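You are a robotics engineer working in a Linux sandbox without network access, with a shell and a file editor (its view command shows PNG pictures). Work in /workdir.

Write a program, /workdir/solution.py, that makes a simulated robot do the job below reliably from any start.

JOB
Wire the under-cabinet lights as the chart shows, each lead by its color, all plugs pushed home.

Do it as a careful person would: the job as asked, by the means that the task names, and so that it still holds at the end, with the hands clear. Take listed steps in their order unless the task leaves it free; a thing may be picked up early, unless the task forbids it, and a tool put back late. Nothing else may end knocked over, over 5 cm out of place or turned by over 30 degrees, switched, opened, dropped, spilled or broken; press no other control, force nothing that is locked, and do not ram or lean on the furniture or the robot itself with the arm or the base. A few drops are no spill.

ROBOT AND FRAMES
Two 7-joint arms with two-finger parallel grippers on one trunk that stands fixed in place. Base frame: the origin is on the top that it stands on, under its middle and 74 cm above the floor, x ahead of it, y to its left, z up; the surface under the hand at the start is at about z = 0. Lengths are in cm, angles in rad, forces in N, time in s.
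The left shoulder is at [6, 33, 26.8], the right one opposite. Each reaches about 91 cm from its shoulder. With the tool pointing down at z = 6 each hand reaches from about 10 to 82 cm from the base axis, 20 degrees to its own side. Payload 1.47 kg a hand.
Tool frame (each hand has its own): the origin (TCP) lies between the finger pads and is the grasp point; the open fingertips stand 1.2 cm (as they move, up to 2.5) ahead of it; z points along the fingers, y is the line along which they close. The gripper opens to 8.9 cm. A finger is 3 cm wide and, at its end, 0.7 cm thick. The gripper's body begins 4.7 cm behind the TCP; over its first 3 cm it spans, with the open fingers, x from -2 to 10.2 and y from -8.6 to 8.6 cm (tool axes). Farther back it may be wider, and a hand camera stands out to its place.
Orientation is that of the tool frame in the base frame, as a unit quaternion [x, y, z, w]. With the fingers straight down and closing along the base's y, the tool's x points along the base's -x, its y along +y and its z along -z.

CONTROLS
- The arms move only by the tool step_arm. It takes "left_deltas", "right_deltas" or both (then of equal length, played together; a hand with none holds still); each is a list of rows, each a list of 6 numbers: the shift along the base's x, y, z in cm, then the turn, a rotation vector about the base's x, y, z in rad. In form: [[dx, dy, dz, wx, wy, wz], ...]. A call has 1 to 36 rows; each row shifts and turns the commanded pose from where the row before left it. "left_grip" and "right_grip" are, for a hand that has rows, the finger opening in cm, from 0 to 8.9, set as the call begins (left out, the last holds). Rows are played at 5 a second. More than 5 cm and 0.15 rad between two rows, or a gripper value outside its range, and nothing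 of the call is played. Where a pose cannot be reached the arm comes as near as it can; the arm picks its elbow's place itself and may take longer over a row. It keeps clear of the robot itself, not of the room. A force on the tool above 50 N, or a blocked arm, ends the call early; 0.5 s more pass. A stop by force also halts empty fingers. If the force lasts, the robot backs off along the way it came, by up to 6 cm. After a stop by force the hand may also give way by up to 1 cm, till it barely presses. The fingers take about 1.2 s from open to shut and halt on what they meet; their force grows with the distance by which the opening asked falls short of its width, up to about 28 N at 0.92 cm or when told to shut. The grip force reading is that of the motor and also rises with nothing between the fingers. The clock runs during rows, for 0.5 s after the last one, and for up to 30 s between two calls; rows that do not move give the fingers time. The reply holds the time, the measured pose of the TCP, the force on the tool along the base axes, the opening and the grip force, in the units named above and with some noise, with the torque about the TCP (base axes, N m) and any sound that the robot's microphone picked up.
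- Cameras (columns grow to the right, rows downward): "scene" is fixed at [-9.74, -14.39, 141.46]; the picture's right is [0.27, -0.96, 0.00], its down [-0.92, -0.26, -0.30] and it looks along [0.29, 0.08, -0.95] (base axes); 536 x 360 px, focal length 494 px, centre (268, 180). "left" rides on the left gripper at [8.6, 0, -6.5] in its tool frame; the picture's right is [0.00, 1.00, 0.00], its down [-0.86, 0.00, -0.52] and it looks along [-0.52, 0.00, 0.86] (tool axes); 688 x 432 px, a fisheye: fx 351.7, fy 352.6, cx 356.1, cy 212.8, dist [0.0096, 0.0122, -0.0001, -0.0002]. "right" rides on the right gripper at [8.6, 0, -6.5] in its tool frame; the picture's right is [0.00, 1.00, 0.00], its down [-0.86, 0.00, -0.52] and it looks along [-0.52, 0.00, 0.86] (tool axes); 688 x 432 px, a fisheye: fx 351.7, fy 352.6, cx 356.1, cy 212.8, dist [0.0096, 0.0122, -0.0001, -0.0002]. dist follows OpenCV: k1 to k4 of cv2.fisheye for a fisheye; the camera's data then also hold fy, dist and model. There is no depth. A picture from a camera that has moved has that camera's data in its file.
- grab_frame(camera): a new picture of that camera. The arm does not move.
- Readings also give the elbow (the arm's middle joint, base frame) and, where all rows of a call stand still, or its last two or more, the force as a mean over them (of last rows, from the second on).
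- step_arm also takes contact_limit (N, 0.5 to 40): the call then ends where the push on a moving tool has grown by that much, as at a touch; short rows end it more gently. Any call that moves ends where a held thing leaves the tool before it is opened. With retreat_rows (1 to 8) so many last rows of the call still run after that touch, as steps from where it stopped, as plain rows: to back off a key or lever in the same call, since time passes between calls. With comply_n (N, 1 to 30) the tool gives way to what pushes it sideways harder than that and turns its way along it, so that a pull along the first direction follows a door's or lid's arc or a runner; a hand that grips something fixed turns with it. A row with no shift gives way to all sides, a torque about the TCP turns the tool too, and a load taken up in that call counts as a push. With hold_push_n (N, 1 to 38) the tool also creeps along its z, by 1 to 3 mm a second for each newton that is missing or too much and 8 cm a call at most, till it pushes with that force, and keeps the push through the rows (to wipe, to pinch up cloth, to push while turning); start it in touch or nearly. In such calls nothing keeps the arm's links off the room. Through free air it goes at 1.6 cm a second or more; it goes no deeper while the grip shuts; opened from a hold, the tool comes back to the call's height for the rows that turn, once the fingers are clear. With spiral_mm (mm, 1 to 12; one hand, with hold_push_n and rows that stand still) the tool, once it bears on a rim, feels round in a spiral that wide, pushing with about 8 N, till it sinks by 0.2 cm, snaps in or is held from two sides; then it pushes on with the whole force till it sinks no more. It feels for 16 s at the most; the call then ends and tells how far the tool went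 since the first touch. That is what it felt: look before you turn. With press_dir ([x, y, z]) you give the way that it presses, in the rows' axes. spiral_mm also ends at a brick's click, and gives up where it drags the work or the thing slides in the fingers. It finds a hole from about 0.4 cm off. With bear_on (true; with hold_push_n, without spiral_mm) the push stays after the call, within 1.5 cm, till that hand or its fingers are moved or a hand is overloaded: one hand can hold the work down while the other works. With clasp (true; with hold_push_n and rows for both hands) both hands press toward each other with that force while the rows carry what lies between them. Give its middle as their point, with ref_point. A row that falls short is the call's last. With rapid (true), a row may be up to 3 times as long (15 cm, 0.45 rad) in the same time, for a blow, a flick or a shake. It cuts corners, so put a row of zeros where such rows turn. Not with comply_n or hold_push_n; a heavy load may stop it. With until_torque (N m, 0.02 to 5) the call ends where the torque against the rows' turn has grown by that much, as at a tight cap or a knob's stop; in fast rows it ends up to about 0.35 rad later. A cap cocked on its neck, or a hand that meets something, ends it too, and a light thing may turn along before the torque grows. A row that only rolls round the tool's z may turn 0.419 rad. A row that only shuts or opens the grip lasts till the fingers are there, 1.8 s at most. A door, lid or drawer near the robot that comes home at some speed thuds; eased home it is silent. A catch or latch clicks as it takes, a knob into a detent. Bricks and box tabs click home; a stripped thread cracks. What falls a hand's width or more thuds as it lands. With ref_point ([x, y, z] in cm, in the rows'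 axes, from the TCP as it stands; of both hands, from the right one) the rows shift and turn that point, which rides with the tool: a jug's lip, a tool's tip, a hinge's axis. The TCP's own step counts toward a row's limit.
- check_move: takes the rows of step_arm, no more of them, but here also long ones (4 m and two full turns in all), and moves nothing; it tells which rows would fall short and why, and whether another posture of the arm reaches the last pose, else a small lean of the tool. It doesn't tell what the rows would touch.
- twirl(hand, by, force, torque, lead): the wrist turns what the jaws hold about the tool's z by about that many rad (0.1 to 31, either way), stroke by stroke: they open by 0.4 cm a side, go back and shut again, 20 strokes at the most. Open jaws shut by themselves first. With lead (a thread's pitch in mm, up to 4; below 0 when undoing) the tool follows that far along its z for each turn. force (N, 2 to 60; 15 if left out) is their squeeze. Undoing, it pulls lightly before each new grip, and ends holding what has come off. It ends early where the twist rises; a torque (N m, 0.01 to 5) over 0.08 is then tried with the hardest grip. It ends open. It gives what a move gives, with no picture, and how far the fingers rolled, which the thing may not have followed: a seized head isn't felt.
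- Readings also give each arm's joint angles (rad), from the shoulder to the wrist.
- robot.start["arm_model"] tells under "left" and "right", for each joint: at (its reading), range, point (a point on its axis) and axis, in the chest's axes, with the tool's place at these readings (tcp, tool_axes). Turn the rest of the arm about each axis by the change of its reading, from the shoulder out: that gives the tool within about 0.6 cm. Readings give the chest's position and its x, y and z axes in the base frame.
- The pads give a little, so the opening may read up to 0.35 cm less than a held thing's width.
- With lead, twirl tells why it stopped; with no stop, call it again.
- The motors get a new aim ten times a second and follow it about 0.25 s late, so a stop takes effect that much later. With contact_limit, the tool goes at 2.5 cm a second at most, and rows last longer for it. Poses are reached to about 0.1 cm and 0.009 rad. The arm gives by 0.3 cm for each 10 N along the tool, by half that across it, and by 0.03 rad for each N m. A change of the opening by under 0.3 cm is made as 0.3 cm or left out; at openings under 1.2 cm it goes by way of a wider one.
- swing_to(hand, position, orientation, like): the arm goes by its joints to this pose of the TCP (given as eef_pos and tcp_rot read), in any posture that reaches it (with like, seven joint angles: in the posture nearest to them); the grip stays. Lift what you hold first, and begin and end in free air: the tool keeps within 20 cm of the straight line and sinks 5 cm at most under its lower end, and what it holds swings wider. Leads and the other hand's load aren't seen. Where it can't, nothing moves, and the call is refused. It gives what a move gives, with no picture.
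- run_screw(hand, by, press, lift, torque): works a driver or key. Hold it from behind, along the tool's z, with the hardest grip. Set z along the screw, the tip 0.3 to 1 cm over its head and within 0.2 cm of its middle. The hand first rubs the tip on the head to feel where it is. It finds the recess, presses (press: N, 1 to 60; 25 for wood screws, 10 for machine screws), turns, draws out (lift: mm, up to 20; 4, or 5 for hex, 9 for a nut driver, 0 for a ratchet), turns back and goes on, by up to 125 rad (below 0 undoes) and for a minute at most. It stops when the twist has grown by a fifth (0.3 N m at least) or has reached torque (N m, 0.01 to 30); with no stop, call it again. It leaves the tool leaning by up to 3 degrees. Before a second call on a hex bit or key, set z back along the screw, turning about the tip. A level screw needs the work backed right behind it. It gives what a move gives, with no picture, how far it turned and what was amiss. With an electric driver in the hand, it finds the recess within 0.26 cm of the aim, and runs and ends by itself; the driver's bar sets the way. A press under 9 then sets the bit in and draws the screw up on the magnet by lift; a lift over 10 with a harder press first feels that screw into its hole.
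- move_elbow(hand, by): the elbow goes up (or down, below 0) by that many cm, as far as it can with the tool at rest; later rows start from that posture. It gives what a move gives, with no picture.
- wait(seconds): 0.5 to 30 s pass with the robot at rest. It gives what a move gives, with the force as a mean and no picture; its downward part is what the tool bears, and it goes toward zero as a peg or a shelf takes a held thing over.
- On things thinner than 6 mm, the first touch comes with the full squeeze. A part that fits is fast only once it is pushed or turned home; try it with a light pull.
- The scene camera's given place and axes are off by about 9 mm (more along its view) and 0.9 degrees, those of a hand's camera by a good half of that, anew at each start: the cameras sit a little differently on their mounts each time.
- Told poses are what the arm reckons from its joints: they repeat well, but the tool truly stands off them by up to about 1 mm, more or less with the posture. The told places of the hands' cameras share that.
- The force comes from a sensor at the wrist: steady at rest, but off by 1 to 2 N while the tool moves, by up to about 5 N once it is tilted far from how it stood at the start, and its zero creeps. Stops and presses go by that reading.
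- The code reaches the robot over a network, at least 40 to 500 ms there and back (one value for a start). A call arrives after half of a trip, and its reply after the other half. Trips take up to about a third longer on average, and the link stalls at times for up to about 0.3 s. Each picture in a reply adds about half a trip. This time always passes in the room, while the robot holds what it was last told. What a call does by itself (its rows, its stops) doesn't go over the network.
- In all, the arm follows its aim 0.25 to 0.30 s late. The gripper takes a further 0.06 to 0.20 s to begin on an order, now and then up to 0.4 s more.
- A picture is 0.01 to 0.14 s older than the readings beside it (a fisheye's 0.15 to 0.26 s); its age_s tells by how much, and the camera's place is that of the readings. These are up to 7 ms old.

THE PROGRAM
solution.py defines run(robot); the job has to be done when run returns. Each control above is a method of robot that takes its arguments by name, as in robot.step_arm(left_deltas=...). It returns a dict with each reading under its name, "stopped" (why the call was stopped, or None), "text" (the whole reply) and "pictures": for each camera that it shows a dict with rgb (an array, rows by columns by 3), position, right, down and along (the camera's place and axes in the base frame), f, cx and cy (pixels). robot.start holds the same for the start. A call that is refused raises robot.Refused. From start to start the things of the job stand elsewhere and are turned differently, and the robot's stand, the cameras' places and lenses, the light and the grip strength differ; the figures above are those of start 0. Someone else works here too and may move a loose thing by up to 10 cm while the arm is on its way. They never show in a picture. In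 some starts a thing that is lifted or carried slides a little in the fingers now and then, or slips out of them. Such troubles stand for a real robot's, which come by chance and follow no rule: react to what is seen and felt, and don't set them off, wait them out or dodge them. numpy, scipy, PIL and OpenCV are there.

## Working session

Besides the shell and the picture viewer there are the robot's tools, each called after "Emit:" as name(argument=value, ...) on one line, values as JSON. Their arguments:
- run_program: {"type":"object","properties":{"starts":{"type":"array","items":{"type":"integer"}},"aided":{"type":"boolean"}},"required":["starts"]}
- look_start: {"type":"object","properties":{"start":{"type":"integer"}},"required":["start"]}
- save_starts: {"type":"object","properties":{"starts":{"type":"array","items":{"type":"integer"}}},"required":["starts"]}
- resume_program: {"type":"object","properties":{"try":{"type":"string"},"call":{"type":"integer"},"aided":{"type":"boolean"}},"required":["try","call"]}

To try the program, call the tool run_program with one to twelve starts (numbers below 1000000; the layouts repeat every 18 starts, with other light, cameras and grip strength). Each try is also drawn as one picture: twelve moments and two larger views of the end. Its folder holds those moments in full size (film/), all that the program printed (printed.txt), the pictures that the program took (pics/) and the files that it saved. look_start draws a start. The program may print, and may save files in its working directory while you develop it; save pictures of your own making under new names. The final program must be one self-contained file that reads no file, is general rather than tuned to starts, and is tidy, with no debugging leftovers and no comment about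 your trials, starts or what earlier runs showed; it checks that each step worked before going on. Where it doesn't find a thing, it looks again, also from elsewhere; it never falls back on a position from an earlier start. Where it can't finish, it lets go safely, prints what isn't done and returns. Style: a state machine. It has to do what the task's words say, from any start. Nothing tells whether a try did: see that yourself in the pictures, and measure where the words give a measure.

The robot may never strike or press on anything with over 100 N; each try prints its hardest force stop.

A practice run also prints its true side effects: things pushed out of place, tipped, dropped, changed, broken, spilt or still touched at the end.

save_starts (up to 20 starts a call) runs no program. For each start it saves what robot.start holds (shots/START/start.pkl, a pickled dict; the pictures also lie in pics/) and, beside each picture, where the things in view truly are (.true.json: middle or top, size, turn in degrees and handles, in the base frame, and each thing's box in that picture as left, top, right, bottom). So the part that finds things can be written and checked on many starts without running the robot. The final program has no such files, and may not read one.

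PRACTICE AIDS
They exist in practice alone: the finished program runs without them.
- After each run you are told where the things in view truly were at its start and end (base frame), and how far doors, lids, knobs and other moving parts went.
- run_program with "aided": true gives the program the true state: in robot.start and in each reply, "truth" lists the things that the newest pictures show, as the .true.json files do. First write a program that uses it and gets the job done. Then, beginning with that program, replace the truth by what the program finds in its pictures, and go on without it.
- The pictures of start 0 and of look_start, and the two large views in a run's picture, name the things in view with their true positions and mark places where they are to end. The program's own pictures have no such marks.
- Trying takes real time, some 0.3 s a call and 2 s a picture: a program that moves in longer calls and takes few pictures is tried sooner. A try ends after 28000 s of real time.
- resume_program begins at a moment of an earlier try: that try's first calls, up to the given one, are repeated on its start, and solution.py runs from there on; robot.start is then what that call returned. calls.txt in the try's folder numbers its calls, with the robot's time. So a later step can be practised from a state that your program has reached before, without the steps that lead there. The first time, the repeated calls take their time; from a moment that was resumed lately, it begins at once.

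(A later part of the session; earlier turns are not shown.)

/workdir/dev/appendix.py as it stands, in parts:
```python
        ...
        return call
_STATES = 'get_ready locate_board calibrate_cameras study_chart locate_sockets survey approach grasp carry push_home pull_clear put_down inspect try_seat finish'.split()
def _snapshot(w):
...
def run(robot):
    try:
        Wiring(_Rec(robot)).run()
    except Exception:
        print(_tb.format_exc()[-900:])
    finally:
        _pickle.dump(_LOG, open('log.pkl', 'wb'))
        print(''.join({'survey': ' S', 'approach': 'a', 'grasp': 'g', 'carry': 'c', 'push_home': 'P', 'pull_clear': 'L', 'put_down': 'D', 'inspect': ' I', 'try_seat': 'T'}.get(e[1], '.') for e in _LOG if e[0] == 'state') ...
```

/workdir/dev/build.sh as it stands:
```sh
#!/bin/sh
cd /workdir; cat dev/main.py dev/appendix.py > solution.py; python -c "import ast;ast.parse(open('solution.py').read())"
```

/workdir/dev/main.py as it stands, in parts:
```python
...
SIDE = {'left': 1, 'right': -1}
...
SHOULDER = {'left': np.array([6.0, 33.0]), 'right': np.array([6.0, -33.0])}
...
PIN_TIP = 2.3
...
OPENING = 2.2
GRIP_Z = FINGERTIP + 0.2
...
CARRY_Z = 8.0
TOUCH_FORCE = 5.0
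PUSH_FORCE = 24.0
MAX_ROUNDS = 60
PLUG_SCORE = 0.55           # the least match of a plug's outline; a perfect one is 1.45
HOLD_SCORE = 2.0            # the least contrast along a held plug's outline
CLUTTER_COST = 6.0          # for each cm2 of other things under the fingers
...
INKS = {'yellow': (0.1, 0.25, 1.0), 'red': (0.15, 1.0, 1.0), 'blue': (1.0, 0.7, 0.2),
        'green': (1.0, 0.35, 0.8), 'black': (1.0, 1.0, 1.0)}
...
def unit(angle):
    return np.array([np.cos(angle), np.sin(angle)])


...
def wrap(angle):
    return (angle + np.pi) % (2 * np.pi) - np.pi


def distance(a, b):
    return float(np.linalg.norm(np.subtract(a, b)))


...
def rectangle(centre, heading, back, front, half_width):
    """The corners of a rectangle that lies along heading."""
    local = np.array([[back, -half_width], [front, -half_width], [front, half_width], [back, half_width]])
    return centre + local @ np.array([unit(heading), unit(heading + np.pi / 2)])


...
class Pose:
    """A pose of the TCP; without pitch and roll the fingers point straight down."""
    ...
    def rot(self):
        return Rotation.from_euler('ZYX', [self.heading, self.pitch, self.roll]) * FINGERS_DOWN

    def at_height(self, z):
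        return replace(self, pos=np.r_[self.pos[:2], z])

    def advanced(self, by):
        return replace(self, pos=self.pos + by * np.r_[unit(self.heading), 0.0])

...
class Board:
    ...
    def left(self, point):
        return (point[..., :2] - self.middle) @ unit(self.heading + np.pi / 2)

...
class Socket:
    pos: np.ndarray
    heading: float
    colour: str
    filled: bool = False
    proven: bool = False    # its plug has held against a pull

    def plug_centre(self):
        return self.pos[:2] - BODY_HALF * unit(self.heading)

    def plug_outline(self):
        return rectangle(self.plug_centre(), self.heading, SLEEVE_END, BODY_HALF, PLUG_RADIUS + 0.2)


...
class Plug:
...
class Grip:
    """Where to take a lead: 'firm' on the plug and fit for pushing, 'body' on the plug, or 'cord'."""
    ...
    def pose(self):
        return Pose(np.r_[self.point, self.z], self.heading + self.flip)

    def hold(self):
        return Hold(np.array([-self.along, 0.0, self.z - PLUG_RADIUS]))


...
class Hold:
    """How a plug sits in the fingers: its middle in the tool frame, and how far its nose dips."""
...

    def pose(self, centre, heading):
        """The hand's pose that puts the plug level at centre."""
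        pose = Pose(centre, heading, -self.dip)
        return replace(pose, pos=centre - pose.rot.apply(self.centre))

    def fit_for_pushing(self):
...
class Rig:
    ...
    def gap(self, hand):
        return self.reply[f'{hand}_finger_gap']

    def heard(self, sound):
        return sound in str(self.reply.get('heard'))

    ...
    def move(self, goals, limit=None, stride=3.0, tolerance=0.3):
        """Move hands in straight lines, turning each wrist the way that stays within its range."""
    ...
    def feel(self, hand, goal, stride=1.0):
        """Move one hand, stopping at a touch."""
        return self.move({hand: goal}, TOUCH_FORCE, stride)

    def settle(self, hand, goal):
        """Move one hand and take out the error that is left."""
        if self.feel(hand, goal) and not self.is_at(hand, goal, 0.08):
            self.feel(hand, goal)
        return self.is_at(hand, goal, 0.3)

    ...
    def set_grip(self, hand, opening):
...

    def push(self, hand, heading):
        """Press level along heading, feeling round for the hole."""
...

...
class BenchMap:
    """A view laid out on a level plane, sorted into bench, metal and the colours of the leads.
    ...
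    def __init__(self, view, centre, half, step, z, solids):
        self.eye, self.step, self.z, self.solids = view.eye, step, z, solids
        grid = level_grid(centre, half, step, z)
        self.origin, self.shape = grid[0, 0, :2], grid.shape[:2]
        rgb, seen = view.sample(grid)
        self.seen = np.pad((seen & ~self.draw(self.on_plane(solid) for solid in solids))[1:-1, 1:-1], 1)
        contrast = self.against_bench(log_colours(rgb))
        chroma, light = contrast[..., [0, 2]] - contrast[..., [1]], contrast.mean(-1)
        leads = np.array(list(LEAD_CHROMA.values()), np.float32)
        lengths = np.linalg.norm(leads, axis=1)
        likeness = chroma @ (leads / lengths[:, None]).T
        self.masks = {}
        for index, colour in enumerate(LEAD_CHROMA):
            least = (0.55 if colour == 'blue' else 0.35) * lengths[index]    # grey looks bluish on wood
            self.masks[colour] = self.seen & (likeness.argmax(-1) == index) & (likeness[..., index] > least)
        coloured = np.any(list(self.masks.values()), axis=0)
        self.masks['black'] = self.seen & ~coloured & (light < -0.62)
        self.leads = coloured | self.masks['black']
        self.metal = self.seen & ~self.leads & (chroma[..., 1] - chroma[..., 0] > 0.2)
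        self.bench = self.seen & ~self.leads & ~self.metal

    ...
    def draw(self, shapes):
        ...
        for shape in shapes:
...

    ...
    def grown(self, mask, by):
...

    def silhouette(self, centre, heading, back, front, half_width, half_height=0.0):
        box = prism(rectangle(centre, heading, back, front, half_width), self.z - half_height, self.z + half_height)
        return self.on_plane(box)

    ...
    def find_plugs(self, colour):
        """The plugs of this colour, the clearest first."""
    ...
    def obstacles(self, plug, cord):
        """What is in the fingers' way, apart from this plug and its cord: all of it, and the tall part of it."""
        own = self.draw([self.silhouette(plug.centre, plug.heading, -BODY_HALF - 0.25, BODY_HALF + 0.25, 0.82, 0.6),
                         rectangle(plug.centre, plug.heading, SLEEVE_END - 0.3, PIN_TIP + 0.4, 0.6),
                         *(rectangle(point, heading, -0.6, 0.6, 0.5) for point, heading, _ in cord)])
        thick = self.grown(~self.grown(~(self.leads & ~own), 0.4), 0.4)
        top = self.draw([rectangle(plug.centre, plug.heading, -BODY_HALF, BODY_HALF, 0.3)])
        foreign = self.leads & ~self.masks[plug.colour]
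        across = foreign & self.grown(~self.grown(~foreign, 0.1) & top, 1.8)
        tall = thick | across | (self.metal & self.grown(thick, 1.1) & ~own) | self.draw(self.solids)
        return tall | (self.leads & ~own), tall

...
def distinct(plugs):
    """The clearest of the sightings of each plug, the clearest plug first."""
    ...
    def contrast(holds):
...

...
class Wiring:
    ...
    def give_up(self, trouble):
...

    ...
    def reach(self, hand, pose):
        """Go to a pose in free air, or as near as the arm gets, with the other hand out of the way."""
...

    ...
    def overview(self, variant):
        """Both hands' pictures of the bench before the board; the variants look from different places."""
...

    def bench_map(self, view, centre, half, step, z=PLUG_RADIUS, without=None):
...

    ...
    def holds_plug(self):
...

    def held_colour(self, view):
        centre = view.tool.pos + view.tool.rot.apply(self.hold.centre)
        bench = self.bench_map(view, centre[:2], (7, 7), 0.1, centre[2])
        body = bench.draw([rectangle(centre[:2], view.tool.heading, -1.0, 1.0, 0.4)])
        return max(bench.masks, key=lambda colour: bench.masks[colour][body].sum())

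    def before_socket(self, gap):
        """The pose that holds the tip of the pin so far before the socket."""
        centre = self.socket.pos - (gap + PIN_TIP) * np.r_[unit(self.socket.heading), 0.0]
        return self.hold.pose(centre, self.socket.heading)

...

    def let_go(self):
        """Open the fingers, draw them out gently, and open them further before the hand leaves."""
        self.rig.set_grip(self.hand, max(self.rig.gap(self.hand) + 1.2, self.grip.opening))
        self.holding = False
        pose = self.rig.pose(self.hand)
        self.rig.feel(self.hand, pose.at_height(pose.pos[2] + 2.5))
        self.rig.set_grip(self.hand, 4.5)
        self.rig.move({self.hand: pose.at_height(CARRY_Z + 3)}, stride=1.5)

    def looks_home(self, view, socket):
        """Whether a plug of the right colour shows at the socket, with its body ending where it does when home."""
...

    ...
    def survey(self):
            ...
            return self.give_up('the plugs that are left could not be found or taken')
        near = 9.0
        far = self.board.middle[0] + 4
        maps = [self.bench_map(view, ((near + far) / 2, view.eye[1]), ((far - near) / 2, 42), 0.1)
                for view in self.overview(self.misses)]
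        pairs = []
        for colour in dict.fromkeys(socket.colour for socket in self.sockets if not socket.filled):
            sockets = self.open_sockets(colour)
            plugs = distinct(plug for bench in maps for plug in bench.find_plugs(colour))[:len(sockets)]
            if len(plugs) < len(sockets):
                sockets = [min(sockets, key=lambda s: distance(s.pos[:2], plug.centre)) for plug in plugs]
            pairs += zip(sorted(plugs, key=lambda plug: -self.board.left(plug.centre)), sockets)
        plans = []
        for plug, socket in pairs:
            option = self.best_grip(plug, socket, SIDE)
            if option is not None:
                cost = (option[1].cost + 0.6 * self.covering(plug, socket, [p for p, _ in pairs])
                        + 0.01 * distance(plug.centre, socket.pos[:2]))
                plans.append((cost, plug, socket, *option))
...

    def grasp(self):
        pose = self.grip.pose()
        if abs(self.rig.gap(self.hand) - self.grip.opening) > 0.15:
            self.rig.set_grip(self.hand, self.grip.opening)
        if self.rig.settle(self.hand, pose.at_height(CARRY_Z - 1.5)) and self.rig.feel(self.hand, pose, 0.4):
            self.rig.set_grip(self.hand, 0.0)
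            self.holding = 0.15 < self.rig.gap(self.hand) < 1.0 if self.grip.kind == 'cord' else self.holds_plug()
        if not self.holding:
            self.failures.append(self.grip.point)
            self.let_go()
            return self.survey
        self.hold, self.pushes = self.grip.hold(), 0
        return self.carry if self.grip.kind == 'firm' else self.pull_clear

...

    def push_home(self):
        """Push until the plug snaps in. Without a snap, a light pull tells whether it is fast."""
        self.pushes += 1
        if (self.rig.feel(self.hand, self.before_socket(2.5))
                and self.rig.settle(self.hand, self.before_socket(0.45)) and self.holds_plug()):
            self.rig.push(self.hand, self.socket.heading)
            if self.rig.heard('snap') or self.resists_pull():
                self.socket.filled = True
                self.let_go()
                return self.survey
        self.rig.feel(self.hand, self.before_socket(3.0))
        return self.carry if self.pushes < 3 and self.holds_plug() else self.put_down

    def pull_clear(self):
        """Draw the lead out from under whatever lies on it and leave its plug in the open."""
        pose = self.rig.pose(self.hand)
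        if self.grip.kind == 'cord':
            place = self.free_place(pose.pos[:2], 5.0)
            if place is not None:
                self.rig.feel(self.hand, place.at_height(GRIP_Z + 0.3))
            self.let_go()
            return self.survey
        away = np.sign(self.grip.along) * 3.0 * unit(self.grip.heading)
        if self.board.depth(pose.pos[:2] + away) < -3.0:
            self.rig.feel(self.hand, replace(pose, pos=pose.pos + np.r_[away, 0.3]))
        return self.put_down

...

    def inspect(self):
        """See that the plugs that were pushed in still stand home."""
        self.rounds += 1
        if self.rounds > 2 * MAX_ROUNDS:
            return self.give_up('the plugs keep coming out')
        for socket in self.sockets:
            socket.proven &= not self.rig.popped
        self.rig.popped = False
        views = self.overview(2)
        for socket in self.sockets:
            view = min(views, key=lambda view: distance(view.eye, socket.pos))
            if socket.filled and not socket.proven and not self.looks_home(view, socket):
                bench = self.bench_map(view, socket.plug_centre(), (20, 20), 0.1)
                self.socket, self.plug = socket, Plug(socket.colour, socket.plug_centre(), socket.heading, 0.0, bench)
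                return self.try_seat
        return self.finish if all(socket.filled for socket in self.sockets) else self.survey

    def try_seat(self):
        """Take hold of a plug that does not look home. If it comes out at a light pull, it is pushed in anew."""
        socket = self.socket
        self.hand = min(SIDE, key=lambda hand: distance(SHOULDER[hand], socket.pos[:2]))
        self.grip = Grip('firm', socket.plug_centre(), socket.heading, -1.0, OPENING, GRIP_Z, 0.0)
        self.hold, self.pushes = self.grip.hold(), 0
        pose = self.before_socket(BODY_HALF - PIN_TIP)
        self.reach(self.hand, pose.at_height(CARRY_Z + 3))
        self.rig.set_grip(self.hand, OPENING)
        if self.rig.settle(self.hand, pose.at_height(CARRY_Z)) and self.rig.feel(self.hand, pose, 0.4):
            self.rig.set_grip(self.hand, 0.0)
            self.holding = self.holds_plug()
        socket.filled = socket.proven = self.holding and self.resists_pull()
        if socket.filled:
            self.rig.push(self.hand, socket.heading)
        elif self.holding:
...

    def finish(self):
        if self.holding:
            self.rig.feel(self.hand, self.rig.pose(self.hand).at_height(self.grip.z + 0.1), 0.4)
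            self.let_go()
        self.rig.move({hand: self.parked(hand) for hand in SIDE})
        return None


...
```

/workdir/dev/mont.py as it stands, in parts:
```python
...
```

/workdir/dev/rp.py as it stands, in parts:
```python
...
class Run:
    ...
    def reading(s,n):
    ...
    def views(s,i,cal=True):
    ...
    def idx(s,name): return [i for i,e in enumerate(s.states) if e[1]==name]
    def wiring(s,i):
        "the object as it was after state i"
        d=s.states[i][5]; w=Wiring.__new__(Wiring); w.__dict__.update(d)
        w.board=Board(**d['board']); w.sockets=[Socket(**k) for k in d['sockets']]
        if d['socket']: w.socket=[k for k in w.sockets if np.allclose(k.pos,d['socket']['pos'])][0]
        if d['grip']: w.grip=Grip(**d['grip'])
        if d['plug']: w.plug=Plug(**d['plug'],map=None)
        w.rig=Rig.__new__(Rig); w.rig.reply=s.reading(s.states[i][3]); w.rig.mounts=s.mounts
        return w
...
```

```bash
cd /workdir; python - <<'E'
import sys; sys.path.insert(0,'dev')
from rp import *
for d in ('011_start19','011_start22','011_start28'):
    r=Run(d)
    for i in r.idx('push_home')+r.idx('try_seat'):
        e=r.states[i]; w=r.wiring(i)
        for n in range(e[2]+1,e[3]+1):
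            c=r.calls[n]
            if 'spiral_mm' in c[3]:
                h=w.hand; P=[]
                for k in (n-1,n):
                    w.rig.reply=r.reading(k); p=w.rig.pose(h); P.append(np.degrees([p.heading,p.pitch,p.roll]))
                q=c[4]
                print(d[-2:],n,h[0],round(w.socket.pos[1]),P[1]-P[0],np.array(q[h+'_joint angles']),q[h+'_mean force'],[l[-22:] for l in q['text'].split('\n') if 'first touch' in l])
import pickle
S=pickle.load(open('shots/0/start.pkl','rb')); print([j['range'] for j in S['arm_model']['right']['joints']] if 'joints' in S['arm_model']['right'] else S['arm_model']['right'])
E
```

```text
19 85 l 34 [0.15 7.92 0.46] [-1.88 -0.19  1.87  2.53  0.26  0.73 -0.23] [-12.09, 0.21, 1.33] [': [1.39, -0.02, -0.07]']
19 105 r -21 [-0.12  3.44 -0.23] [-1.49 -0.13  1.84  2.58  0.24  0.59  0.14] [-7.32, 0.54, 1.05] ['ch: [0.82, 0.01, 0.09]']
19 125 r -17 [-0.01  3.44 -0.34] [-1.67 -0.15  2.12  2.52  0.26  0.61  0.23] [-8.74, 0.62, 1.81] ['h: [0.85, -0.02, 0.11]']
19 144 l 10 [ 0.11  4.47 -0.24] [-1.87 -0.23  2.44  2.37  0.31  0.69  0.33] [-9.5, 0.05, 1.41] ['h: [0.82, -0.01, 0.12]']
19 163 l 14 [-0.01  4.47 -0.47] [-1.74 -0.2   2.23  2.45  0.32  0.66  0.23] [-9.69, -0.03, 1.88] ['ch: [0.82, 0.01, 0.11]']
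19 183 r -13 [-0.58  1.6  -0.12] [-1.63 -0.26  2.17  2.45  0.4   0.59  0.23] [-6.26, 0.93, 1.82] ['h: [0.7, -0.42, -0.14]']
19 191 r -13 [ 0.04  0.34 -1.61] [-1.48 -0.27  2.04  2.48  0.39  0.55  0.26] [-6.64, 0.63, 0.2] [': [-0.01, -0.27, 0.08]']
19 199 r -13 [ 0.46  0.34 -0.35] [-0.56  0.26  1.03  2.47 -0.45  0.57  0.84] [-6.73, 0.47, 1.13] [': [-0.03, -0.32, 0.01]']
19 219 r -31 [-0.32  3.9   0.8 ] [-0.33 -0.02  0.4   2.64  0.04  0.58  0.03] [-8.16, 0.88, 2.02] ['h: [0.84, -0.01, 0.11]']
19 238 l 6 [-0.19  4.47  1.02] [-1.63 -0.38  2.27  2.26  0.48  0.78  0.29] [-9.67, 0.76, 1.98] ['h: [0.81, -0.01, 0.12]']
19 258 r -8 [ 0.57  3.44 -0.1 ] [ 0.04  0.23  0.56  2.35 -0.15  0.65  0.71] [-7.79, 0.56, 2.05] ['h: [0.84, -0.01, 0.12]']
19 277 r 2 [ 0.18  3.67 -0.91] [ 0.23  0.44  0.56  2.07 -0.26  0.79  0.95] [-7.69, -0.27, 2.58] ['ch: [0.82, 0.02, 0.14]']
22 74 r -8 [-0.27  4.7  -0.81] [-1.36 -0.56  1.95  2.28  0.75  0.88  0.07] [-9.86, -0.59, 1.4] ['ch: [0.87, 0.04, 0.09]']
22 93 l 2 [-0.13  4.25  1.95] [-1.33 -0.77  1.94  2.08  0.89  1.07  0.11] [-9.48, 1.28, 2.6] ['h: [0.85, -0.05, 0.09]']
22 114 l 34 [-0.21  4.01  0.46] [-0.89 -0.02  0.86  2.62  0.01  0.61 -0.04] [-8.99, 0.36, 1.91] ['uch: [0.87, 0.02, 0.1]']
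22 134 r 6 [-0.04  3.56 -0.92] [-1.44 -0.75  2.13  1.91  0.81  1.03  0.3 ] [-9.65, -1.39, 2.72] ['uch: [1.05, 0.01, 0.1]']
22 154 r -17 [ 0.2   4.7  -0.56] [-1.43 -0.29  1.89  2.49  0.47  0.68  0.07] [-9.39, -0.06, 0.88] ['uch: [0.87, 0.0, 0.06]']
22 174 r -21 [0.01 4.01 0.47] [-0.37  0.04  0.69  2.57 -0.    0.59  0.31] [-9.47, 0.58, 1.84] ['h: [0.82, -0.01, 0.09]']
22 195 r -31 [ 0.09  4.7  -0.22] [-0.18  0.01  0.26  2.59 -0.    0.65  0.07] [-9.93, 0.02, 2.02] ['uch: [0.85, 0.0, 0.09]']
22 215 l 14 [-0.09  5.04  0.35] [-1.47 -0.32  1.97  2.43  0.5   0.74  0.11] [-10.31, -0.25, 2.11] ['uch: [0.95, 0.0, 0.18]']
22 234 l 10 [-0.32  4.36  0.45] [-0.46  0.34  1.02  2.36 -0.39  0.71  0.85] [-9.43, 0.11, 0.89] ['uch: [0.86, 0.0, 0.11]']
28 68 r -13 [0.45 4.36 0.01] [0.21 0.01 0.37 2.6  0.06 0.59 0.53] [-9.05, -0.16, 0.87] ['ch: [0.9, -0.02, 0.09]']
28 88 r -3 [-0.06  3.67 -1.49] [ 0.19  0.22  0.58  2.36 -0.16  0.67  0.89] [-10.11, -0.92, 2.1] ['uch: [1.04, 0.02, 0.1]']
28 108 l 30 [-0.33  3.9   0.46] [ 0.18 -0.16 -0.07  2.79 -0.01  0.59  0.12] [-8.86, -0.15, 2.74] ['uch: [0.82, 0.0, 0.08]']
28 129 r 1 [ 0.54  2.87 -1.36] [ 0.25  0.31  0.6   2.26 -0.24  0.69  1.02] [-8.48, -1.46, 2.72] ['ch: [0.79, 0.02, 0.07]']
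28 148 r -35 [0.86 8.94 0.75] [ 1.37 -1.37 -1.46  2.61 -1.26  1.53  0.82] [-9.17, 0.59, -0.84] ['h: [0.87, -0.07, 0.37]']
28 170 r -22 [ 0.09  2.98 -0.92] [ 1.76 -0.92 -1.49  2.65 -1.11  1.07  1.16] [-8.82, -0.71, 2.31] ['ch: [0.96, 0.01, 0.05]']
28 190 l 9 [-0.56  4.01  0.1 ] [0.13 0.09 0.52 2.51 0.   0.62 0.64] [-9.3, -0.51, 1.74] ['ch: [0.84, 0.01, 0.08]']
28 210 r -26 [-0.24  5.62 -1.36] [ 1.58 -1.09 -1.44  2.71 -1.24  1.21  1.12] [-10.12, -1.24, 1.52] ['uch: [1.0, 0.05, 0.19]']
28 229 l 5 [-0.45  4.47 -0.24] [ 0.24  0.16  0.5   2.42 -0.03  0.65  0.76] [-9.39, -0.69, 1.37] ['ouch: [0.9, 0.0, 0.09]']
28 249 l 20 [-0.13  4.93 -0.81] [ 0.07 -0.07  0.34  2.68  0.12  0.62  0.31] [-9.21, -0.76, 2.21] ['ch: [0.86, 0.02, 0.13]']
28 263 r -35 [0.22 3.32 0.01] [ 1.31 -1.36 -1.45  2.69 -1.33  1.47  0.85] [-11.1, -1.58, 3.0] ['h: [0.36, -0.01, 0.07]']
{'at': [1.21702, -0.93689, -0.6709, 2.26945, -0.52866, 1.6736, -2.42583], 'range': [[-3.05433, 3.05433], [-2.02458, 2.05949], [-3.05433, 3.05433], [-0.05236, 3.15905], [-3.05433, 3.05433], [-1.65806, 3.10669], [-3.05433, 3.05433]], 'point': [[6.0, -33.0, 0.0], [6.0, -33.0, 0.0], [-2.18, -55.14, 17.36], [1.73, -53.99, 20.67], [29.44, -34.97, 30.84], [29.44, -34.97, 30.84], [35.16, -29.98, 21.13]], 'axis': [[0.0, 0.0, 1.0], [-0.9381, 0.3464, 0.0], [-0.2791, -0.7558, 0.5923], [-0.6072, 0.6168, 0.5009], [0.7492, 0.6544, 0.1023], [-0.6578, 0.7532, -0.001], [0.0004, -0.001, -1.0]], 'slides': [False, False, False, False, False, False, False], 'tcp': [35.17, -29.99, 6.15], 'tool_axes': [[-1.0, -0.0021, -0.0004], [-0.0021, 1.0, -0.001], [0.0004, -0.001, -1.0]]}
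```

```bash
cd /workdir; cat > dev/col.py <<'E'
import sys; sys.path.insert(0,'dev')
from rp import *
from collections import defaultdict
S=defaultdict(list)
class BM(BenchMap):
    def against_bench(s,c):
        s.contrast=BenchMap.against_bench(s,c); return s.contrast
main.BenchMap=BM
for d in sys.argv[1:]:
    r=Run(d); T=defaultdict(list)
    for i in (r.idx('survey')[:10:3]+r.idx('approach')[:12]):
        w=r.wiring(i)
        for v in r.views(i):
            c=v.eye[:2]+(v.axes[:2,2]*v.eye[2]/-v.axes[2,2])
            m=w.bench_map(v,c,(12,14),0.1,1.2)
            for t in v.truth or []:
                if t['name'].endswith('plug') and t['centre'][2]<0.75:
                    h=np.radians(t['yaw']+90); b=m.draw([rectangle(np.array(t['centre'][:2]),h,-.9,.9,.3)])&m.seen
                    if b.sum()>80:
                        x=np.median(m.contrast[b],0); T[t['name'][:-5]].append([x.mean(),x[0]-x[1],x[2]-x[1]])
    for k in ('black','blue','green','red','yellow'):
        a=np.array(T[k]); print(d[-7:],k,len(a),a.min(0),a.max(0))
E
python dev/col.py 010_start0 010_start3 011_start19 011_start22 011_start28
```

```text
_start0 black 6 [-0.83 -0.14  0.19] [-0.43 -0.12  0.22]
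_start0 blue 9 [-0.32 -0.48  0.59] [-0.15 -0.34  0.72]
_start0 green 4 [-0.41 -0.9  -0.36] [-0.31 -0.76 -0.27]
_start0 red 10 [-0.48  0.77  0.09] [-0.35  0.97  0.15]
_start0 yellow 6 [-0.01  0.03 -0.91] [ 0.11  0.06 -0.69]
_start3 black 11 [-0.8  -0.15  0.18] [-0.49 -0.1   0.22]
_start3 blue 12 [-0.36 -0.61  0.7 ] [-0.22 -0.44  0.79]
_start3 green 7 [-0.41 -0.93 -0.36] [-0.3  -0.78 -0.28]
_start3 red 10 [-0.44  0.74  0.09] [-0.27  0.98  0.15]
_start3 yellow 7 [-0.06  0.04 -1.03] [ 0.03  0.05 -0.88]
start19 black 7 [-0.69 -0.13  0.19] [-0.5  -0.11  0.22]
start19 blue 12 [-0.39 -0.61  0.72] [-0.22 -0.47  0.8 ]
start19 green 7 [-0.41 -0.88 -0.33] [-0.24 -0.7  -0.23]
start19 red 8 [-0.49  0.58  0.13] [-0.18  0.91  0.18]
start19 yellow 7 [-0.03  0.03 -1.13] [ 0.08  0.06 -0.79]
start22 black 13 [-0.77 -0.16  0.22] [-0.53 -0.14  0.24]
start22 blue 8 [-0.35 -0.58  0.69] [-0.2  -0.42  0.78]
start22 green 8 [-0.36 -0.87 -0.32] [-0.17 -0.65 -0.19]
start22 red 4 [-0.41  0.72  0.1 ] [-0.25  0.83  0.17]
start22 yellow 8 [ 0.01  0.04 -0.87] [ 0.1   0.05 -0.69]
start28 black 13 [-0.79 -0.16  0.21] [-0.48 -0.13  0.23]
start28 blue 8 [-0.28 -0.57  0.68] [-0.12 -0.42  0.78]
start28 green 10 [-0.34 -0.8  -0.33] [-0.2  -0.64 -0.23]
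start28 red 4 [-0.43  0.74  0.12] [-0.29  0.92  0.16]
start28 yellow 8 [-0.07  0.05 -1.02] [ 0.13  0.07 -0.75]
```

```bash
cd /workdir; python - <<'E'
s=open('dev/main.py').read()
def rep(a,b,n=1):
    global s
    assert s.count(a)==n,(s.count(a),a)
    s=s.replace(a,b)
def between(a,b,new):
    global s
    i=s.index(a); j=s.index(b,i)
    s=s[:i]+new+s[j:]
rep("(0.55 if colour == 'blue'","(0.48 if colour == 'blue'")
between("        self.masks['black'] = self.seen","        self.bench = ","""        grey = self.seen & ~coloured & (chroma[..., 1] - chroma[..., 0] > 0.2)
        dark = self.seen & ~coloured & (light < -0.62)
        sheen = grey & (light < -0.2) & self.thick(grey | dark, 0.4)     # a black plug's top is as light as a pin
        self.masks['black'] = dark | sheen
        self.leads = coloured | self.masks['black']
        self.metal = grey & ~self.leads
""")
rep("""    def silhouette(""","""    def thick(self, mask, radius):
        \"\"\"The parts of a mask that a disc of this radius fits into.\"\"\"
        return self.grown(~self.grown(~mask, radius), radius)

    def silhouette(""")
rep("thick = self.grown(~self.grown(~(self.leads & ~own), 0.4), 0.4)","thick = self.thick(self.leads & ~own, 0.4)")
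rep("""PUSH_FORCE = 24.0
""","""PUSH_FORCE = 24.0
PULL_FORCE = 22.0           # the most with which a plug is drawn out of a socket
PUSH_SAG = 0.05             # by so much the hand pitches down under the push
""")
rep("""        \"\"\"The hand's pose that puts the plug level at centre.\"\"\"
        pose = Pose(centre, heading, -self.dip)
        return replace(pose, pos=centre - pose.rot.apply(self.centre))
""","""        \"\"\"The hand's pose that puts the pin's tip at this point, so that the plug is level under the push.\"\"\"
        pose = Pose(tip, heading, -self.dip - PUSH_SAG)
        return replace(pose, pos=tip - pose.rot.apply(self.centre + PIN_TIP * np.insert(unit(self.dip), 1, 0.0)))
""")
rep("    def pose(self, centre, heading):","    def pose(self, tip, heading):")
between("        centre = self.socket.pos - (gap + PIN_TIP)","    def let_go",'''        return self.hold.pose(self.socket.pos - gap * np.r_[unit(self.socket.heading), 0.0], self.socket.heading)

    def draw_back(self):
        """Draw the held plug straight out of its socket and away from the board."""
        popped = self.rig.popped
        self.rig.move({self.hand: self.rig.pose(self.hand).advanced(-1.5)}, PULL_FORCE, 0.25)
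        self.rig.popped = popped
        return self.rig.feel(self.hand, self.before_socket(3.0)) and self.holds_plug()

''')
between("    def push_home(self):","    def pull_clear",'''    def push_home(self):
        """Push until the plug snaps in; if it does not, draw it back and look at it again."""
        self.pushes += 1
        if (self.rig.feel(self.hand, self.before_socket(2.5))
                and self.rig.settle(self.hand, self.before_socket(0.45)) and self.holds_plug()):
            self.rig.push(self.hand, self.socket.heading)
            if self.rig.heard('snap'):
                self.socket.filled = True
                self.let_go()
                return self.survey
        return self.carry if self.draw_back() and self.pushes < 3 else self.put_down

''')
between("    def inspect(self):","    def finish(self):",'''    def inspect(self):
        """See that the plugs that were pushed in still stand home."""
        self.rounds += 1
        if self.rounds > 2 * MAX_ROUNDS:
            return self.give_up('the plugs keep coming out')
        for socket in self.sockets:
            socket.redone &= not self.rig.popped
        self.rig.popped = False
        views = self.overview(2)
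        for socket in self.sockets:
            view = min(views, key=lambda view: distance(view.eye, socket.pos))
            if socket.filled and not socket.redone and not self.looks_home(view, socket):
                bench = self.bench_map(view, socket.plug_centre(), (20, 20), 0.1)
                self.socket, self.plug = socket, Plug(socket.colour, socket.plug_centre(), socket.heading, 0.0, bench)
                return self.reseat
        return self.finish if all(socket.filled for socket in self.sockets) else self.survey

    def reseat(self):
        """Take a plug that does not look home out of its socket, to push it in anew."""
        socket = self.socket
        socket.filled, socket.redone = False, True
        self.hand = min(SIDE, key=lambda hand: distance(SHOULDER[hand], socket.pos[:2]))
        self.grip = Grip('firm', socket.plug_centre() - unit(socket.heading), socket.heading, -1.0, OPENING, GRIP_Z, 0)
        self.hold, self.pushes = self.grip.hold(), 0
        pose = self.grip.pose().at_height(socket.pos[2] + self.hold.centre[2])
        self.reach(self.hand, pose.at_height(CARRY_Z + 3))
        if self.close_on(pose):
            return self.carry if self.draw_back() else self.put_down
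        self.let_go()
        return self.inspect

''')
rep("    proven: bool = False    # its plug has held against a pull\n","    redone: bool = False    # its plug did not look home and was pushed in anew\n")
between("    def grasp(self):","        self.hold, self.pushes = self.grip.hold(), 0\n        return self.carry if self.grip.kind",'''    def grasp(self):
        if not self.close_on(self.grip.pose()):
            self.failures.append(self.grip.point)
            self.let_go()
            return self.survey
''')
rep('''    def held_colour(''','''    def close_on(self, pose):
        """Lower the open fingers to this pose and shut them; whether they hold what they were meant to."""
        self.rig.set_grip(self.hand, self.grip.opening)
        if self.rig.settle(self.hand, pose.at_height(pose.pos[2] + 3.8)) and self.rig.feel(self.hand, pose, 0.4):
            self.rig.set_grip(self.hand, 0.0)
            self.holding = 0.15 < self.rig.gap(self.hand) < 1.0 if self.grip.kind == 'cord' else self.holds_plug()
        return self.holding

    def held_colour(''')
rep("""            plugs = distinct(plug for bench in maps for plug in bench.find_plugs(colour))[:len(sockets)]
""","""            plugs = distinct(plug for bench in maps for plug in bench.find_plugs(colour)
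                             if abs(self.board.left(plug.centre)) < self.board.length / 2 + 17)[:len(sockets)]
""")
open('dev/main.py','w').write(s)
a=open('dev/appendix.py').read()
a=a.replace('inspect try_seat finish','inspect reseat finish').replace("'try_seat': 'T'","'reseat': 'R'")
open('dev/appendix.py','w').write(a)
a=open('dev/rp.py').read()
a=a.replace("[Socket(**k) for k in d['sockets']]","[Socket(k['pos'],k['heading'],k['colour'],k['filled']) for k in d['sockets']]")
a=a.replace("        if d['plug']:","        if d.get('hold'): w.hold=Hold(**d['hold'])\n        if d['plug']:")
open('dev/rp.py','w').write(a)
E
cat > dev/det.py <<'E'
"detection vs truth on recorded survey/approach views"
import sys; sys.path.insert(0,'dev')
from rp import *
from collections import defaultdict
for d in sys.argv[1:]:
    r=Run(d); S=defaultdict(list); bad=[]
    for i in r.idx('survey')[:12:4]+r.idx('approach')[:14]:
        w=r.wiring(i-1 if r.states[i][1]=='survey' else i); ap=r.states[i][1]=='approach'
        for v in r.views(i):
            far=w.board.middle[0]+4
            m=w.bench_map(v,w.plug.centre,(12,12),0.06) if ap else w.bench_map(v,((9+far)/2,v.eye[1]),((far-9)/2,42),.1)
            for c in [w.plug.colour] if ap else INKS:
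                T=[t for t in v.truth or [] if t['name']==c+' plug']
                P=m.find_plugs(c)
                for p in P:
                    t=min(T,key=lambda t:distance(t['centre'][:2],p.centre),default=None)
                    if t is None or distance(t['centre'][:2],p.centre)>1 or abs(wrap(np.radians(t['yaw']+90)-p.heading))>.3: bad.append((i,c,p.centre.round(1).tolist(),round(p.score,2)))
                    else: S[c,ap].append([p.score,distance(t['centre'][:2],p.centre)])
                if ap and not P: bad.append((i,c,'none'))
    print(d,{k[0][:3]+'a'*k[1]:(round(min(x[0] for x in s),2),round(max(x[1] for x in s),2)) for k,s in S.items()},'BAD',bad)
E
python dev/det.py 011_start19 011_start22 011_start28; sh dev/build.sh
```

```text
011_start19 {'yel': (1.09, 0.23), 'red': (1.2, 0.26), 'blu': (1.17, 0.15), 'gre': (0.68, 0.32), 'bla': (1.08, 0.25), 'yela': (1.28, 0.05), 'grea': (1.27, 0.13), 'blua': (1.31, 0.06), 'blaa': (1.23, 0.09), 'reda': (1.28, 0.11)} BAD []
011_start22 {'yel': (1.18, 0.32), 'red': (1.12, 0.14), 'blu': (0.93, 0.2), 'bla': (1.06, 0.16), 'gre': (1.01, 0.1), 'blaa': (1.24, 0.19), 'reda': (1.23, 0.22), 'yela': (1.24, 0.2), 'blua': (1.27, 0.09), 'grea': (1.23, 0.16)} BAD [(55, 'black', [32.7, 66.6], 0.85)]
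011_start28 {'yel': (1.1, 0.63), 'red': (1.14, 0.17), 'blu': (1.15, 0.12), 'gre': (1.11, 0.14), 'bla': (0.91, 0.27), 'reda': (1.24, 0.1), 'yela': (1.22, 0.15), 'blua': (1.29, 0.14), 'grea': (1.26, 0.13), 'blaa': (1.25, 0.07)} BAD []
```

Emit:
run_program(starts=[19,23,25,29,20,21,24,26], aided=true)

```text
start 19: the program ran to its end; ended at 624 s after 254 calls; force stops 0; side effects: none; picture: runs/012_start19/film.png
truly, at the start (base frame, cm): yellow lead middle [26.1, 24.9, 0.3]; yellow plug middle [36.2, 30.9, 0.6], turned -74.0 degrees; yellow plug middle [37.9, 25.2, 0.6], turned -74.0 degrees; black lead middle [18.4, 15.4, 0.3]; black plug middle [30.1, 17.0, 0.6], turned -97.0 degrees; black plug middle [29.3, 11.1, 0.6], turned -97.0 degrees; red lead middle [23.6, -2.7, 0.4]; red plug middle [32.0, 5.3, 0.6], turned -64.0 degrees; red plug middle [35.3, 0.2, 0.7], turned -62.0 degrees; blue lead middle [25.6, -3.9, 0.4]; blue plug middle [37.3, -5.0, 0.6], turned -109.0 degrees; blue plug middle [35.3, -10.6, 0.6], turned -110.0 degrees; green lead middle [20.7, -14.9, 0.3]; green plug middle [31.6, -18.9, 0.6], turned -119.0 degrees; green plug middle [28.5, -23.9, 0.6], turned -127.0 degrees; wiring chart middle [71.6, 3.7, 13.3], turned -90.0 degrees
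truly, at the end (base frame, cm): yellow lead middle [31.5, 22.4, 2.0]; yellow plug middle [41.1, 34.5, 3.2], turned -90.0 degrees; yellow plug middle [41.1, 10.1, 3.2], turned -90.0 degrees; black lead middle [30.0, 18.9, 1.6]; black plug middle [41.1, 24.5, 3.2], turned -90.0 degrees; black plug middle [41.1, 14.3, 3.2], turned -90.0 degrees; red lead middle [29.9, -3.1, 1.5]; red plug middle [41.1, 1.7, 3.2], turned -90.0 degrees; red plug middle [41.1, -8.0, 3.2], turned -90.0 degrees; blue lead middle [31.2, -5.5, 1.7]; blue plug middle [41.1, 5.9, 3.2], turned -90.0 degrees; blue plug middle [41.1, -16.9, 3.2], turned -90.0 degrees; green lead middle [29.9, -25.6, 1.5]; green plug middle [41.1, -21.1, 3.1], turned -90.0 degrees; green plug middle [41.1, -30.5, 3.2], turned -90.0 degrees; bumper holder middle [17.0, 87.2, 0.8], turned 0.0 degrees
All 10 plugs are home.
..... SagcP SagcP SagcP SagcP SagcP SagcP SagcP SagcP SagcP SagcP S I.

start 23: the program ran to its end; ended at 557 s after 253 calls; force stops 0; side effects: none; picture: runs/012_start23/film.png
truly, at the start (base frame, cm): yellow lead middle [23.4, 47.4, 0.3]; yellow plug middle [35.2, 47.4, 0.6], turned -105.0 degrees; yellow plug middle [33.6, 41.6, 0.6], turned -105.0 degrees; black lead middle [15.1, 19.5, 0.3]; black plug middle [26.3, 22.9, 0.6], turned -88.0 degrees; black plug middle [26.5, 16.9, 0.6], turned -88.0 degrees; red lead middle [23.8, 3.4, 0.4]; red plug middle [31.3, 12.3, 0.6], turned -55.0 degrees; red plug middle [35.0, 7.5, 0.6], turned -54.0 degrees; blue lead middle [22.9, 1.0, 0.5]; blue plug middle [35.1, 3.3, 0.7], turned -91.0 degrees; blue plug middle [33.4, -2.8, 0.6], turned -91.0 degrees; green lead middle [16.1, -12.1, 0.3]; green plug middle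 [27.8, -10.4, 0.6], turned -97.0 degrees; green plug middle [27.1, -16.4, 0.6], turned -97.0 degrees; wiring chart middle [70.9, 12.0, 13.3], turned -90.0 degrees
truly, at the end (base frame, cm): yellow lead middle [31.5, 32.3, 2.0]; yellow plug middle [41.1, 44.5, 3.2], turned -90.0 degrees; yellow plug middle [41.1, 20.1, 3.2], turned -90.0 degrees; black lead middle [30.0, 29.3, 1.5]; black plug middle [41.1, 34.5, 3.2], turned -90.0 degrees; black plug middle [41.1, 24.3, 3.2], turned -90.0 degrees; red lead middle [29.9, 7.3, 1.6]; red plug middle [41.1, 11.7, 3.2], turned -90.0 degrees; red plug middle [41.1, 2.0, 3.2], turned -90.0 degrees; blue lead middle [31.2, 4.5, 1.7]; blue plug middle [41.1, 15.9, 3.2], turned -90.0 degrees; blue plug middle [41.1, -6.9, 3.2], turned -90.0 degrees; green lead middle [29.9, -15.6, 1.7]; green plug middle [41.1, -11.1, 3.2], turned -90.0 degrees; green plug middle [41.1, -20.5, 3.2], turned -90.0 degrees
All 10 plugs are home.
..... SagcP SagcP SagcP SagcP SagcP SagcP SagcP SagcP SagcP SagcP S I.

start 25: the program ran to its end; ended at 622 s after 251 calls; force stops 0; side effects: none; picture: runs/012_start25/film.png
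truly, at the start (base frame, cm): yellow lead middle [23.9, 33.9, 0.3]; yellow plug middle [34.8, 38.3, 0.6], turned -82.0 degrees; yellow plug middle [35.6, 32.4, 0.6], turned -82.0 degrees; black lead middle [19.0, 20.2, 0.3]; black plug middle [30.6, 18.1, 0.6], turned -115.0 degrees; black plug middle [28.0, 12.7, 0.6], turned -115.0 degrees; red lead middle [22.2, -3.0, 0.3]; red plug middle [33.3, 1.2, 0.6], turned -84.0 degrees; red plug middle [33.9, -4.8, 0.6], turned -84.0 degrees; blue lead middle [19.5, -18.0, 0.4]; blue plug middle [26.4, -7.8, 0.7], turned -49.0 degrees; blue plug middle [31.5, -15.6, 0.7], turned -61.0 degrees; green lead middle [24.1, -18.5, 0.4]; green plug middle [35.1, -22.7, 0.6], turned -126.0 degrees; green plug middle [31.6, -27.6, 0.6], turned -125.0 degrees; wiring chart middle [71.3, 0.6, 13.3], turned -89.0 degrees
truly, at the end (base frame, cm): yellow lead middle [31.5, 22.3, 2.0]; yellow plug middle [41.1, 34.5, 3.2], turned -90.0 degrees; yellow plug middle [41.1, 10.1, 3.2], turned -90.0 degrees; black lead middle [30.0, 19.5, 1.5]; black plug middle [41.1, 24.5, 3.2], turned -90.0 degrees; black plug middle [41.1, 14.3, 3.2], turned -90.0 degrees; red lead middle [30.0, -2.5, 1.5]; red plug middle [41.1, 1.7, 3.2], turned -90.0 degrees; red plug middle [41.1, -8.0, 3.2], turned -90.0 degrees; blue lead middle [31.6, -7.2, 1.9]; blue plug middle [41.1, 5.9, 3.2], turned -90.0 degrees; blue plug middle [41.1, -16.9, 3.2], turned -90.0 degrees; green lead middle [31.1, -22.1, 1.7]; green plug middle [41.1, -21.1, 3.2], turned -90.0 degrees; green plug middle [41.1, -30.5, 3.2], turned -90.0 degrees; bumper holder middle [17.0, 87.2, 0.8], turned 0.0 degrees
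All 10 plugs are home.
..... SagcP SagcP SagcP SagcP SagcP SagcP SagcP SagcP SagcP SagcP S I.

start 29: the program ran to its end; ended at 582 s after 271 calls; force stops 0; side effects: none; picture: runs/012_start29/film.png
truly, at the start (base frame, cm): yellow lead middle [23.7, 31.9, 0.3]; yellow plug middle [35.3, 29.7, 0.6], turned -115.0 degrees; yellow plug middle [32.7, 24.3, 0.6], turned -115.0 degrees; black lead middle [24.4, 17.9, 0.3]; black plug middle [36.1, 18.7, 0.6], turned -101.0 degrees; black plug middle [35.0, 12.8, 0.6], turned -101.0 degrees; red lead middle [22.0, -2.9, 0.3]; red plug middle [29.4, 6.3, 0.6], turned -53.0 degrees; red plug middle [32.9, 1.5, 0.6], turned -53.0 degrees; blue lead middle [20.2, -13.4, 0.3]; blue plug middle [33.4, -13.3, 0.6], turned -96.0 degrees; blue plug middle [29.1, -16.8, 0.6], turned -84.0 degrees; green lead middle [22.5, -23.2, 0.3]; green plug middle [33.2, -26.8, 0.6], turned -123.0 degrees; green plug middle [30.8, -32.2, 0.6], turned -127.0 degrees; wiring chart middle [70.9, 2.0, 13.3], turned -90.0 degrees
truly, at the end (base frame, cm): yellow lead middle [31.5, 22.4, 2.0]; yellow plug middle [41.1, 34.5, 3.2], turned -90.0 degrees; yellow plug middle [41.1, 10.1, 3.2], turned -90.0 degrees; black lead middle [30.0, 18.9, 1.5]; black plug middle [41.1, 24.5, 3.2], turned -90.0 degrees; black plug middle [41.1, 14.3, 3.2], turned -90.0 degrees; red lead middle [29.9, -3.1, 1.6]; red plug middle [41.1, 1.7, 3.2], turned -90.0 degrees; red plug middle [41.1, -8.0, 3.3], turned -90.0 degrees; blue lead middle [31.2, -5.5, 1.6]; blue plug middle [41.1, 5.9, 3.2], turned -90.0 degrees; blue plug middle [41.1, -16.9, 3.2], turned -90.0 degrees; green lead middle [29.9, -25.6, 1.7]; green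 plug middle [41.1, -21.1, 3.2], turned -90.0 degrees; green plug middle [41.1, -30.5, 3.2], turned -90.0 degrees; bumper holder middle [17.0, 87.2, 0.8], turned 0.0 degrees
All 10 plugs are home.
..... SagcP SagcP SagcP SagcP SagcP SagcP SagcP SagcP SagcP SagcP S I.

start 20: the program ran to its end; ended at 752 s after 293 calls; force stops 0; side effects: none; picture: runs/012_start20/film.png
truly, at the start (base frame, cm): yellow lead middle [18.3, 20.0, 0.4]; yellow plug middle [30.0, 20.4, 0.6], turned -102.0 degrees; yellow plug middle [28.8, 14.6, 0.6], turned -102.0 degrees; black lead middle [26.1, 16.0, 0.3]; black plug middle [37.8, 16.6, 0.6], turned -102.0 degrees; black plug middle [36.6, 10.8, 0.6], turned -102.0 degrees; red lead middle [20.8, -5.4, 0.3]; red plug middle [31.0, 0.5, 0.6], turned -74.0 degrees; red plug middle [32.6, -5.3, 0.6], turned -74.0 degrees; blue lead middle [26.0, -23.5, 0.3]; blue plug middle [36.7, -18.5, 0.6], turned -80.0 degrees; blue plug middle [37.7, -24.4, 0.6], turned -80.0 degrees; green lead middle [23.8, -41.9, 0.3]; green plug middle [35.2, -38.9, 0.6], turned -90.0 degrees; green plug middle [35.1, -44.9, 0.6], turned -90.0 degrees; downlight box middle [72.0, -55.0, 3.8], turned -98.0 degrees
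truly, at the end (base frame, cm): yellow lead middle [31.5, 12.3, 2.0]; yellow plug middle [41.1, 24.5, 3.2], turned -90.0 degrees; yellow plug middle [41.1, 0.1, 3.2], turned -90.0 degrees; black lead middle [30.0, 9.4, 1.5]; black plug middle [41.1, 14.5, 3.2], turned -90.0 degrees; black plug middle [41.1, 4.3, 3.2], turned -90.0 degrees; red lead middle [32.1, -16.5, 1.6]; red plug middle [41.1, -8.3, 3.2], turned -89.0 degrees; red plug middle [41.1, -18.0, 3.2], turned -90.0 degrees; blue lead middle [31.2, -15.6, 2.1]; blue plug middle [41.1, -4.1, 3.2], turned -90.0 degrees; blue plug middle [41.1, -26.9, 3.2], turned -90.0 degrees; green lead middle [29.9, -35.9, 1.7]; green plug middle [41.1, -31.1, 3.2], turned -90.0 degrees; green plug middle [41.1, -40.5, 3.2], turned -90.0 degrees; bumper holder middle [17.0, 77.2, 0.8], turned 0.0 degrees
All 10 plugs are home.
..... SagcP SagcP SagcP SagcP SagcP SagcP SagcPD SagcP SagcP SagcP SagL SagcP S I.

start 21: the program ran to its end; ended at 611 s after 251 calls; force stops 0; side effects: none; picture: runs/012_start21/film.png
truly, at the start (base frame, cm): yellow lead middle [24.3, 28.2, 0.3]; yellow plug middle [34.1, 34.9, 0.6], turned -70.0 degrees; yellow plug middle [36.1, 29.2, 0.6], turned -70.0 degrees; black lead middle [15.6, 9.7, 0.3]; black plug middle [26.5, 15.6, 0.6], turned -70.0 degrees; black plug middle [26.6, 10.0, 0.6], turned -70.0 degrees; red lead middle [20.5, 2.6, 0.4]; red plug middle [32.5, 2.9, 0.6], turned -97.0 degrees; red plug middle [30.7, -2.7, 0.6], turned -105.0 degrees; blue lead middle [24.5, -8.0, 0.3]; blue plug middle [36.2, -8.5, 0.6], turned -108.0 degrees; blue plug middle [34.4, -14.3, 0.6], turned -108.0 degrees; green lead middle [25.9, -25.4, 0.3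]; green plug middle [36.9, -21.4, 0.6], turned -85.0 degrees; green plug middle [37.5, -27.4, 0.6], turned -85.0 degrees; wiring chart middle [70.9, 2.0, 13.3], turned -90.0 degrees
truly, at the end (base frame, cm): yellow lead middle [31.5, 22.2, 1.8]; yellow plug middle [41.1, 34.5, 3.2], turned -90.0 degrees; yellow plug middle [41.1, 10.1, 3.2], turned -90.0 degrees; black lead middle [31.1, 15.7, 1.6]; black plug middle [41.1, 24.5, 3.2], turned -90.0 degrees; black plug middle [41.1, 14.3, 3.2], turned -90.0 degrees; red lead middle [32.1, 1.9, 1.7]; red plug middle [41.1, 1.7, 3.2], turned -90.0 degrees; red plug middle [41.1, -8.0, 3.2], turned -90.0 degrees; blue lead middle [31.2, -5.6, 1.7]; blue plug middle [41.1, 5.9, 3.2], turned -90.0 degrees; blue plug middle [41.1, -16.9, 3.2], turned -90.0 degrees; green lead middle [29.9, -25.6, 1.7]; green plug middle [41.1, -21.1, 3.2], turned -90.0 degrees; green plug middle [41.1, -30.5, 3.2], turned -90.0 degrees; bumper holder middle [17.0, 87.2, 0.8], turned 0.0 degrees
All 10 plugs are home.
..... SagcP SagcP SagcP SagcP SagcP SagcP SagcP SagcP SagcP SagcP S I.

start 24: the program ran to its end; ended at 692 s after 309 calls; force stops 0; side effects: none; picture: runs/012_start24/film.png
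truly, at the start (base frame, cm): yellow lead middle [15.9, 21.8, 0.3]; yellow plug middle [27.5, 24.1, 0.6], turned -93.0 degrees; yellow plug middle [27.2, 18.1, 0.6], turned -93.0 degrees; black lead middle [26.0, 14.3, 0.3]; black plug middle [37.5, 17.2, 0.6], turned -92.0 degrees; black plug middle [37.3, 11.2, 0.6], turned -92.0 degrees; red lead middle [21.5, -4.3, 0.3]; red plug middle [31.8, 0.9, 0.6], turned -79.0 degrees; red plug middle [33.5, -4.8, 0.6], turned -79.0 degrees; blue lead middle [17.5, -10.7, 0.4]; blue plug middle [28.7, -14.6, 0.6], turned -123.0 degrees; blue plug middle [25.2, -19.3, 0.6], turned -124.0 degrees; green lead middle [23.7, -41.4, 0.3]; green plug middle [34.3, -36.3, 0.6], turned -79.0 degrees; green plug middle [35.4, -42.2, 0.6], turned -79.0 degrees; wiring chart middle [70.9, -8.0, 13.3], turned -90.0 degrees
truly, at the end (base frame, cm): yellow lead middle [31.4, 12.4, 2.0]; yellow plug middle [41.1, 24.5, 3.2], turned -90.0 degrees; yellow plug middle [41.1, 0.1, 3.2], turned -92.0 degrees; black lead middle [30.0, 9.0, 1.6]; black plug middle [41.1, 14.5, 3.2], turned -90.0 degrees; black plug middle [41.1, 4.3, 3.2], turned -90.0 degrees; red lead middle [31.4, -14.2, 1.8]; red plug middle [41.1, -8.3, 3.2], turned -90.0 degrees; red plug middle [41.1, -18.0, 3.2], turned -91.0 degrees; blue lead middle [31.2, -15.6, 1.6]; blue plug middle [41.1, -4.1, 3.2], turned -89.0 degrees; blue plug middle [41.1, -26.9, 3.2], turned -91.0 degrees; green lead middle [29.9, -35.7, 1.7]; green plug middle [41.1, -31.1, 3.2], turned -90.0 degrees; green plug middle [41.1, -40.5, 3.3], turned -90.0 degrees; bumper holder middle [17.0, 77.2, 0.8], turned 0.0 degrees
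All 10 plugs are home.
..... SagcP SagcP SagcP SagcP SagcP SagcP SagcP SagcP Sag SagcP SagcPcD SagcP S IRcP S I.

start 26: the program ran to its end; ended at 812 s after 365 calls; force stops 0; side effects: none; picture: runs/012_start26/film.png
truly, at the start (base frame, cm): yellow lead middle [26.4, 33.0, 0.3]; yellow plug middle [37.1, 38.0, 0.6], turned -79.0 degrees; yellow plug middle [38.2, 32.1, 0.6], turned -79.0 degrees; black lead middle [22.2, 18.4, 0.3]; black plug middle [33.7, 16.0, 0.6], turned -116.0 degrees; black plug middle [31.1, 10.7, 0.6], turned -116.0 degrees; red lead middle [21.8, -0.3, 0.3]; red plug middle [33.3, 2.6, 0.6], turned -90.0 degrees; red plug middle [33.2, -3.4, 0.6], turned -90.0 degrees; blue lead middle [17.7, -9.4, 0.3]; blue plug middle [29.4, -7.5, 0.6], turned -95.0 degrees; blue plug middle [28.8, -13.4, 0.6], turned -95.0 degrees; green lead middle [15.5, -21.7, 0.3]; green plug middle [27.3, -22.2, 0.6], turned -107.0 degrees; green plug middle [25.5, -27.9, 0.6], turned -107.0 degrees; wiring chart middle [71.3, 5.3, 13.3], turned -90.0 degrees
truly, at the end (base frame, cm): yellow lead middle [31.5, 22.3, 2.0]; yellow plug middle [41.1, 34.5, 3.2], turned -90.0 degrees; yellow plug middle [41.1, 10.1, 3.2], turned -90.0 degrees; black lead middle [30.0, 19.5, 1.5]; black plug middle [41.1, 24.5, 3.2], turned -90.0 degrees; black plug middle [41.1, 14.3, 3.2], turned -90.0 degrees; red lead middle [29.9, -2.6, 1.5]; red plug middle [41.1, 1.7, 3.2], turned -90.0 degrees; red plug middle [41.1, -8.0, 3.2], turned -90.0 degrees; blue lead middle [31.2, -5.5, 2.0]; blue plug middle [41.1, 5.9, 3.2], turned -90.0 degrees; blue plug middle [41.1, -16.9, 3.2], turned -90.0 degrees; green lead middle [29.9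, -25.6, 1.7]; green plug middle [41.1, -21.1, 3.2], turned -90.0 degrees; green plug middle [41.1, -30.5, 3.2], turned -90.0 degrees; bumper holder middle [17.0, 87.2, 0.8], turned 0.0 degrees
All 10 plugs are home.
..... SagcP SagcP SagcP SagcPcP Sag SagcP SagcP SagcP SagcP Sag SagcP Sag Sag Sag Sag Sag SagLD SagcP S I.
```

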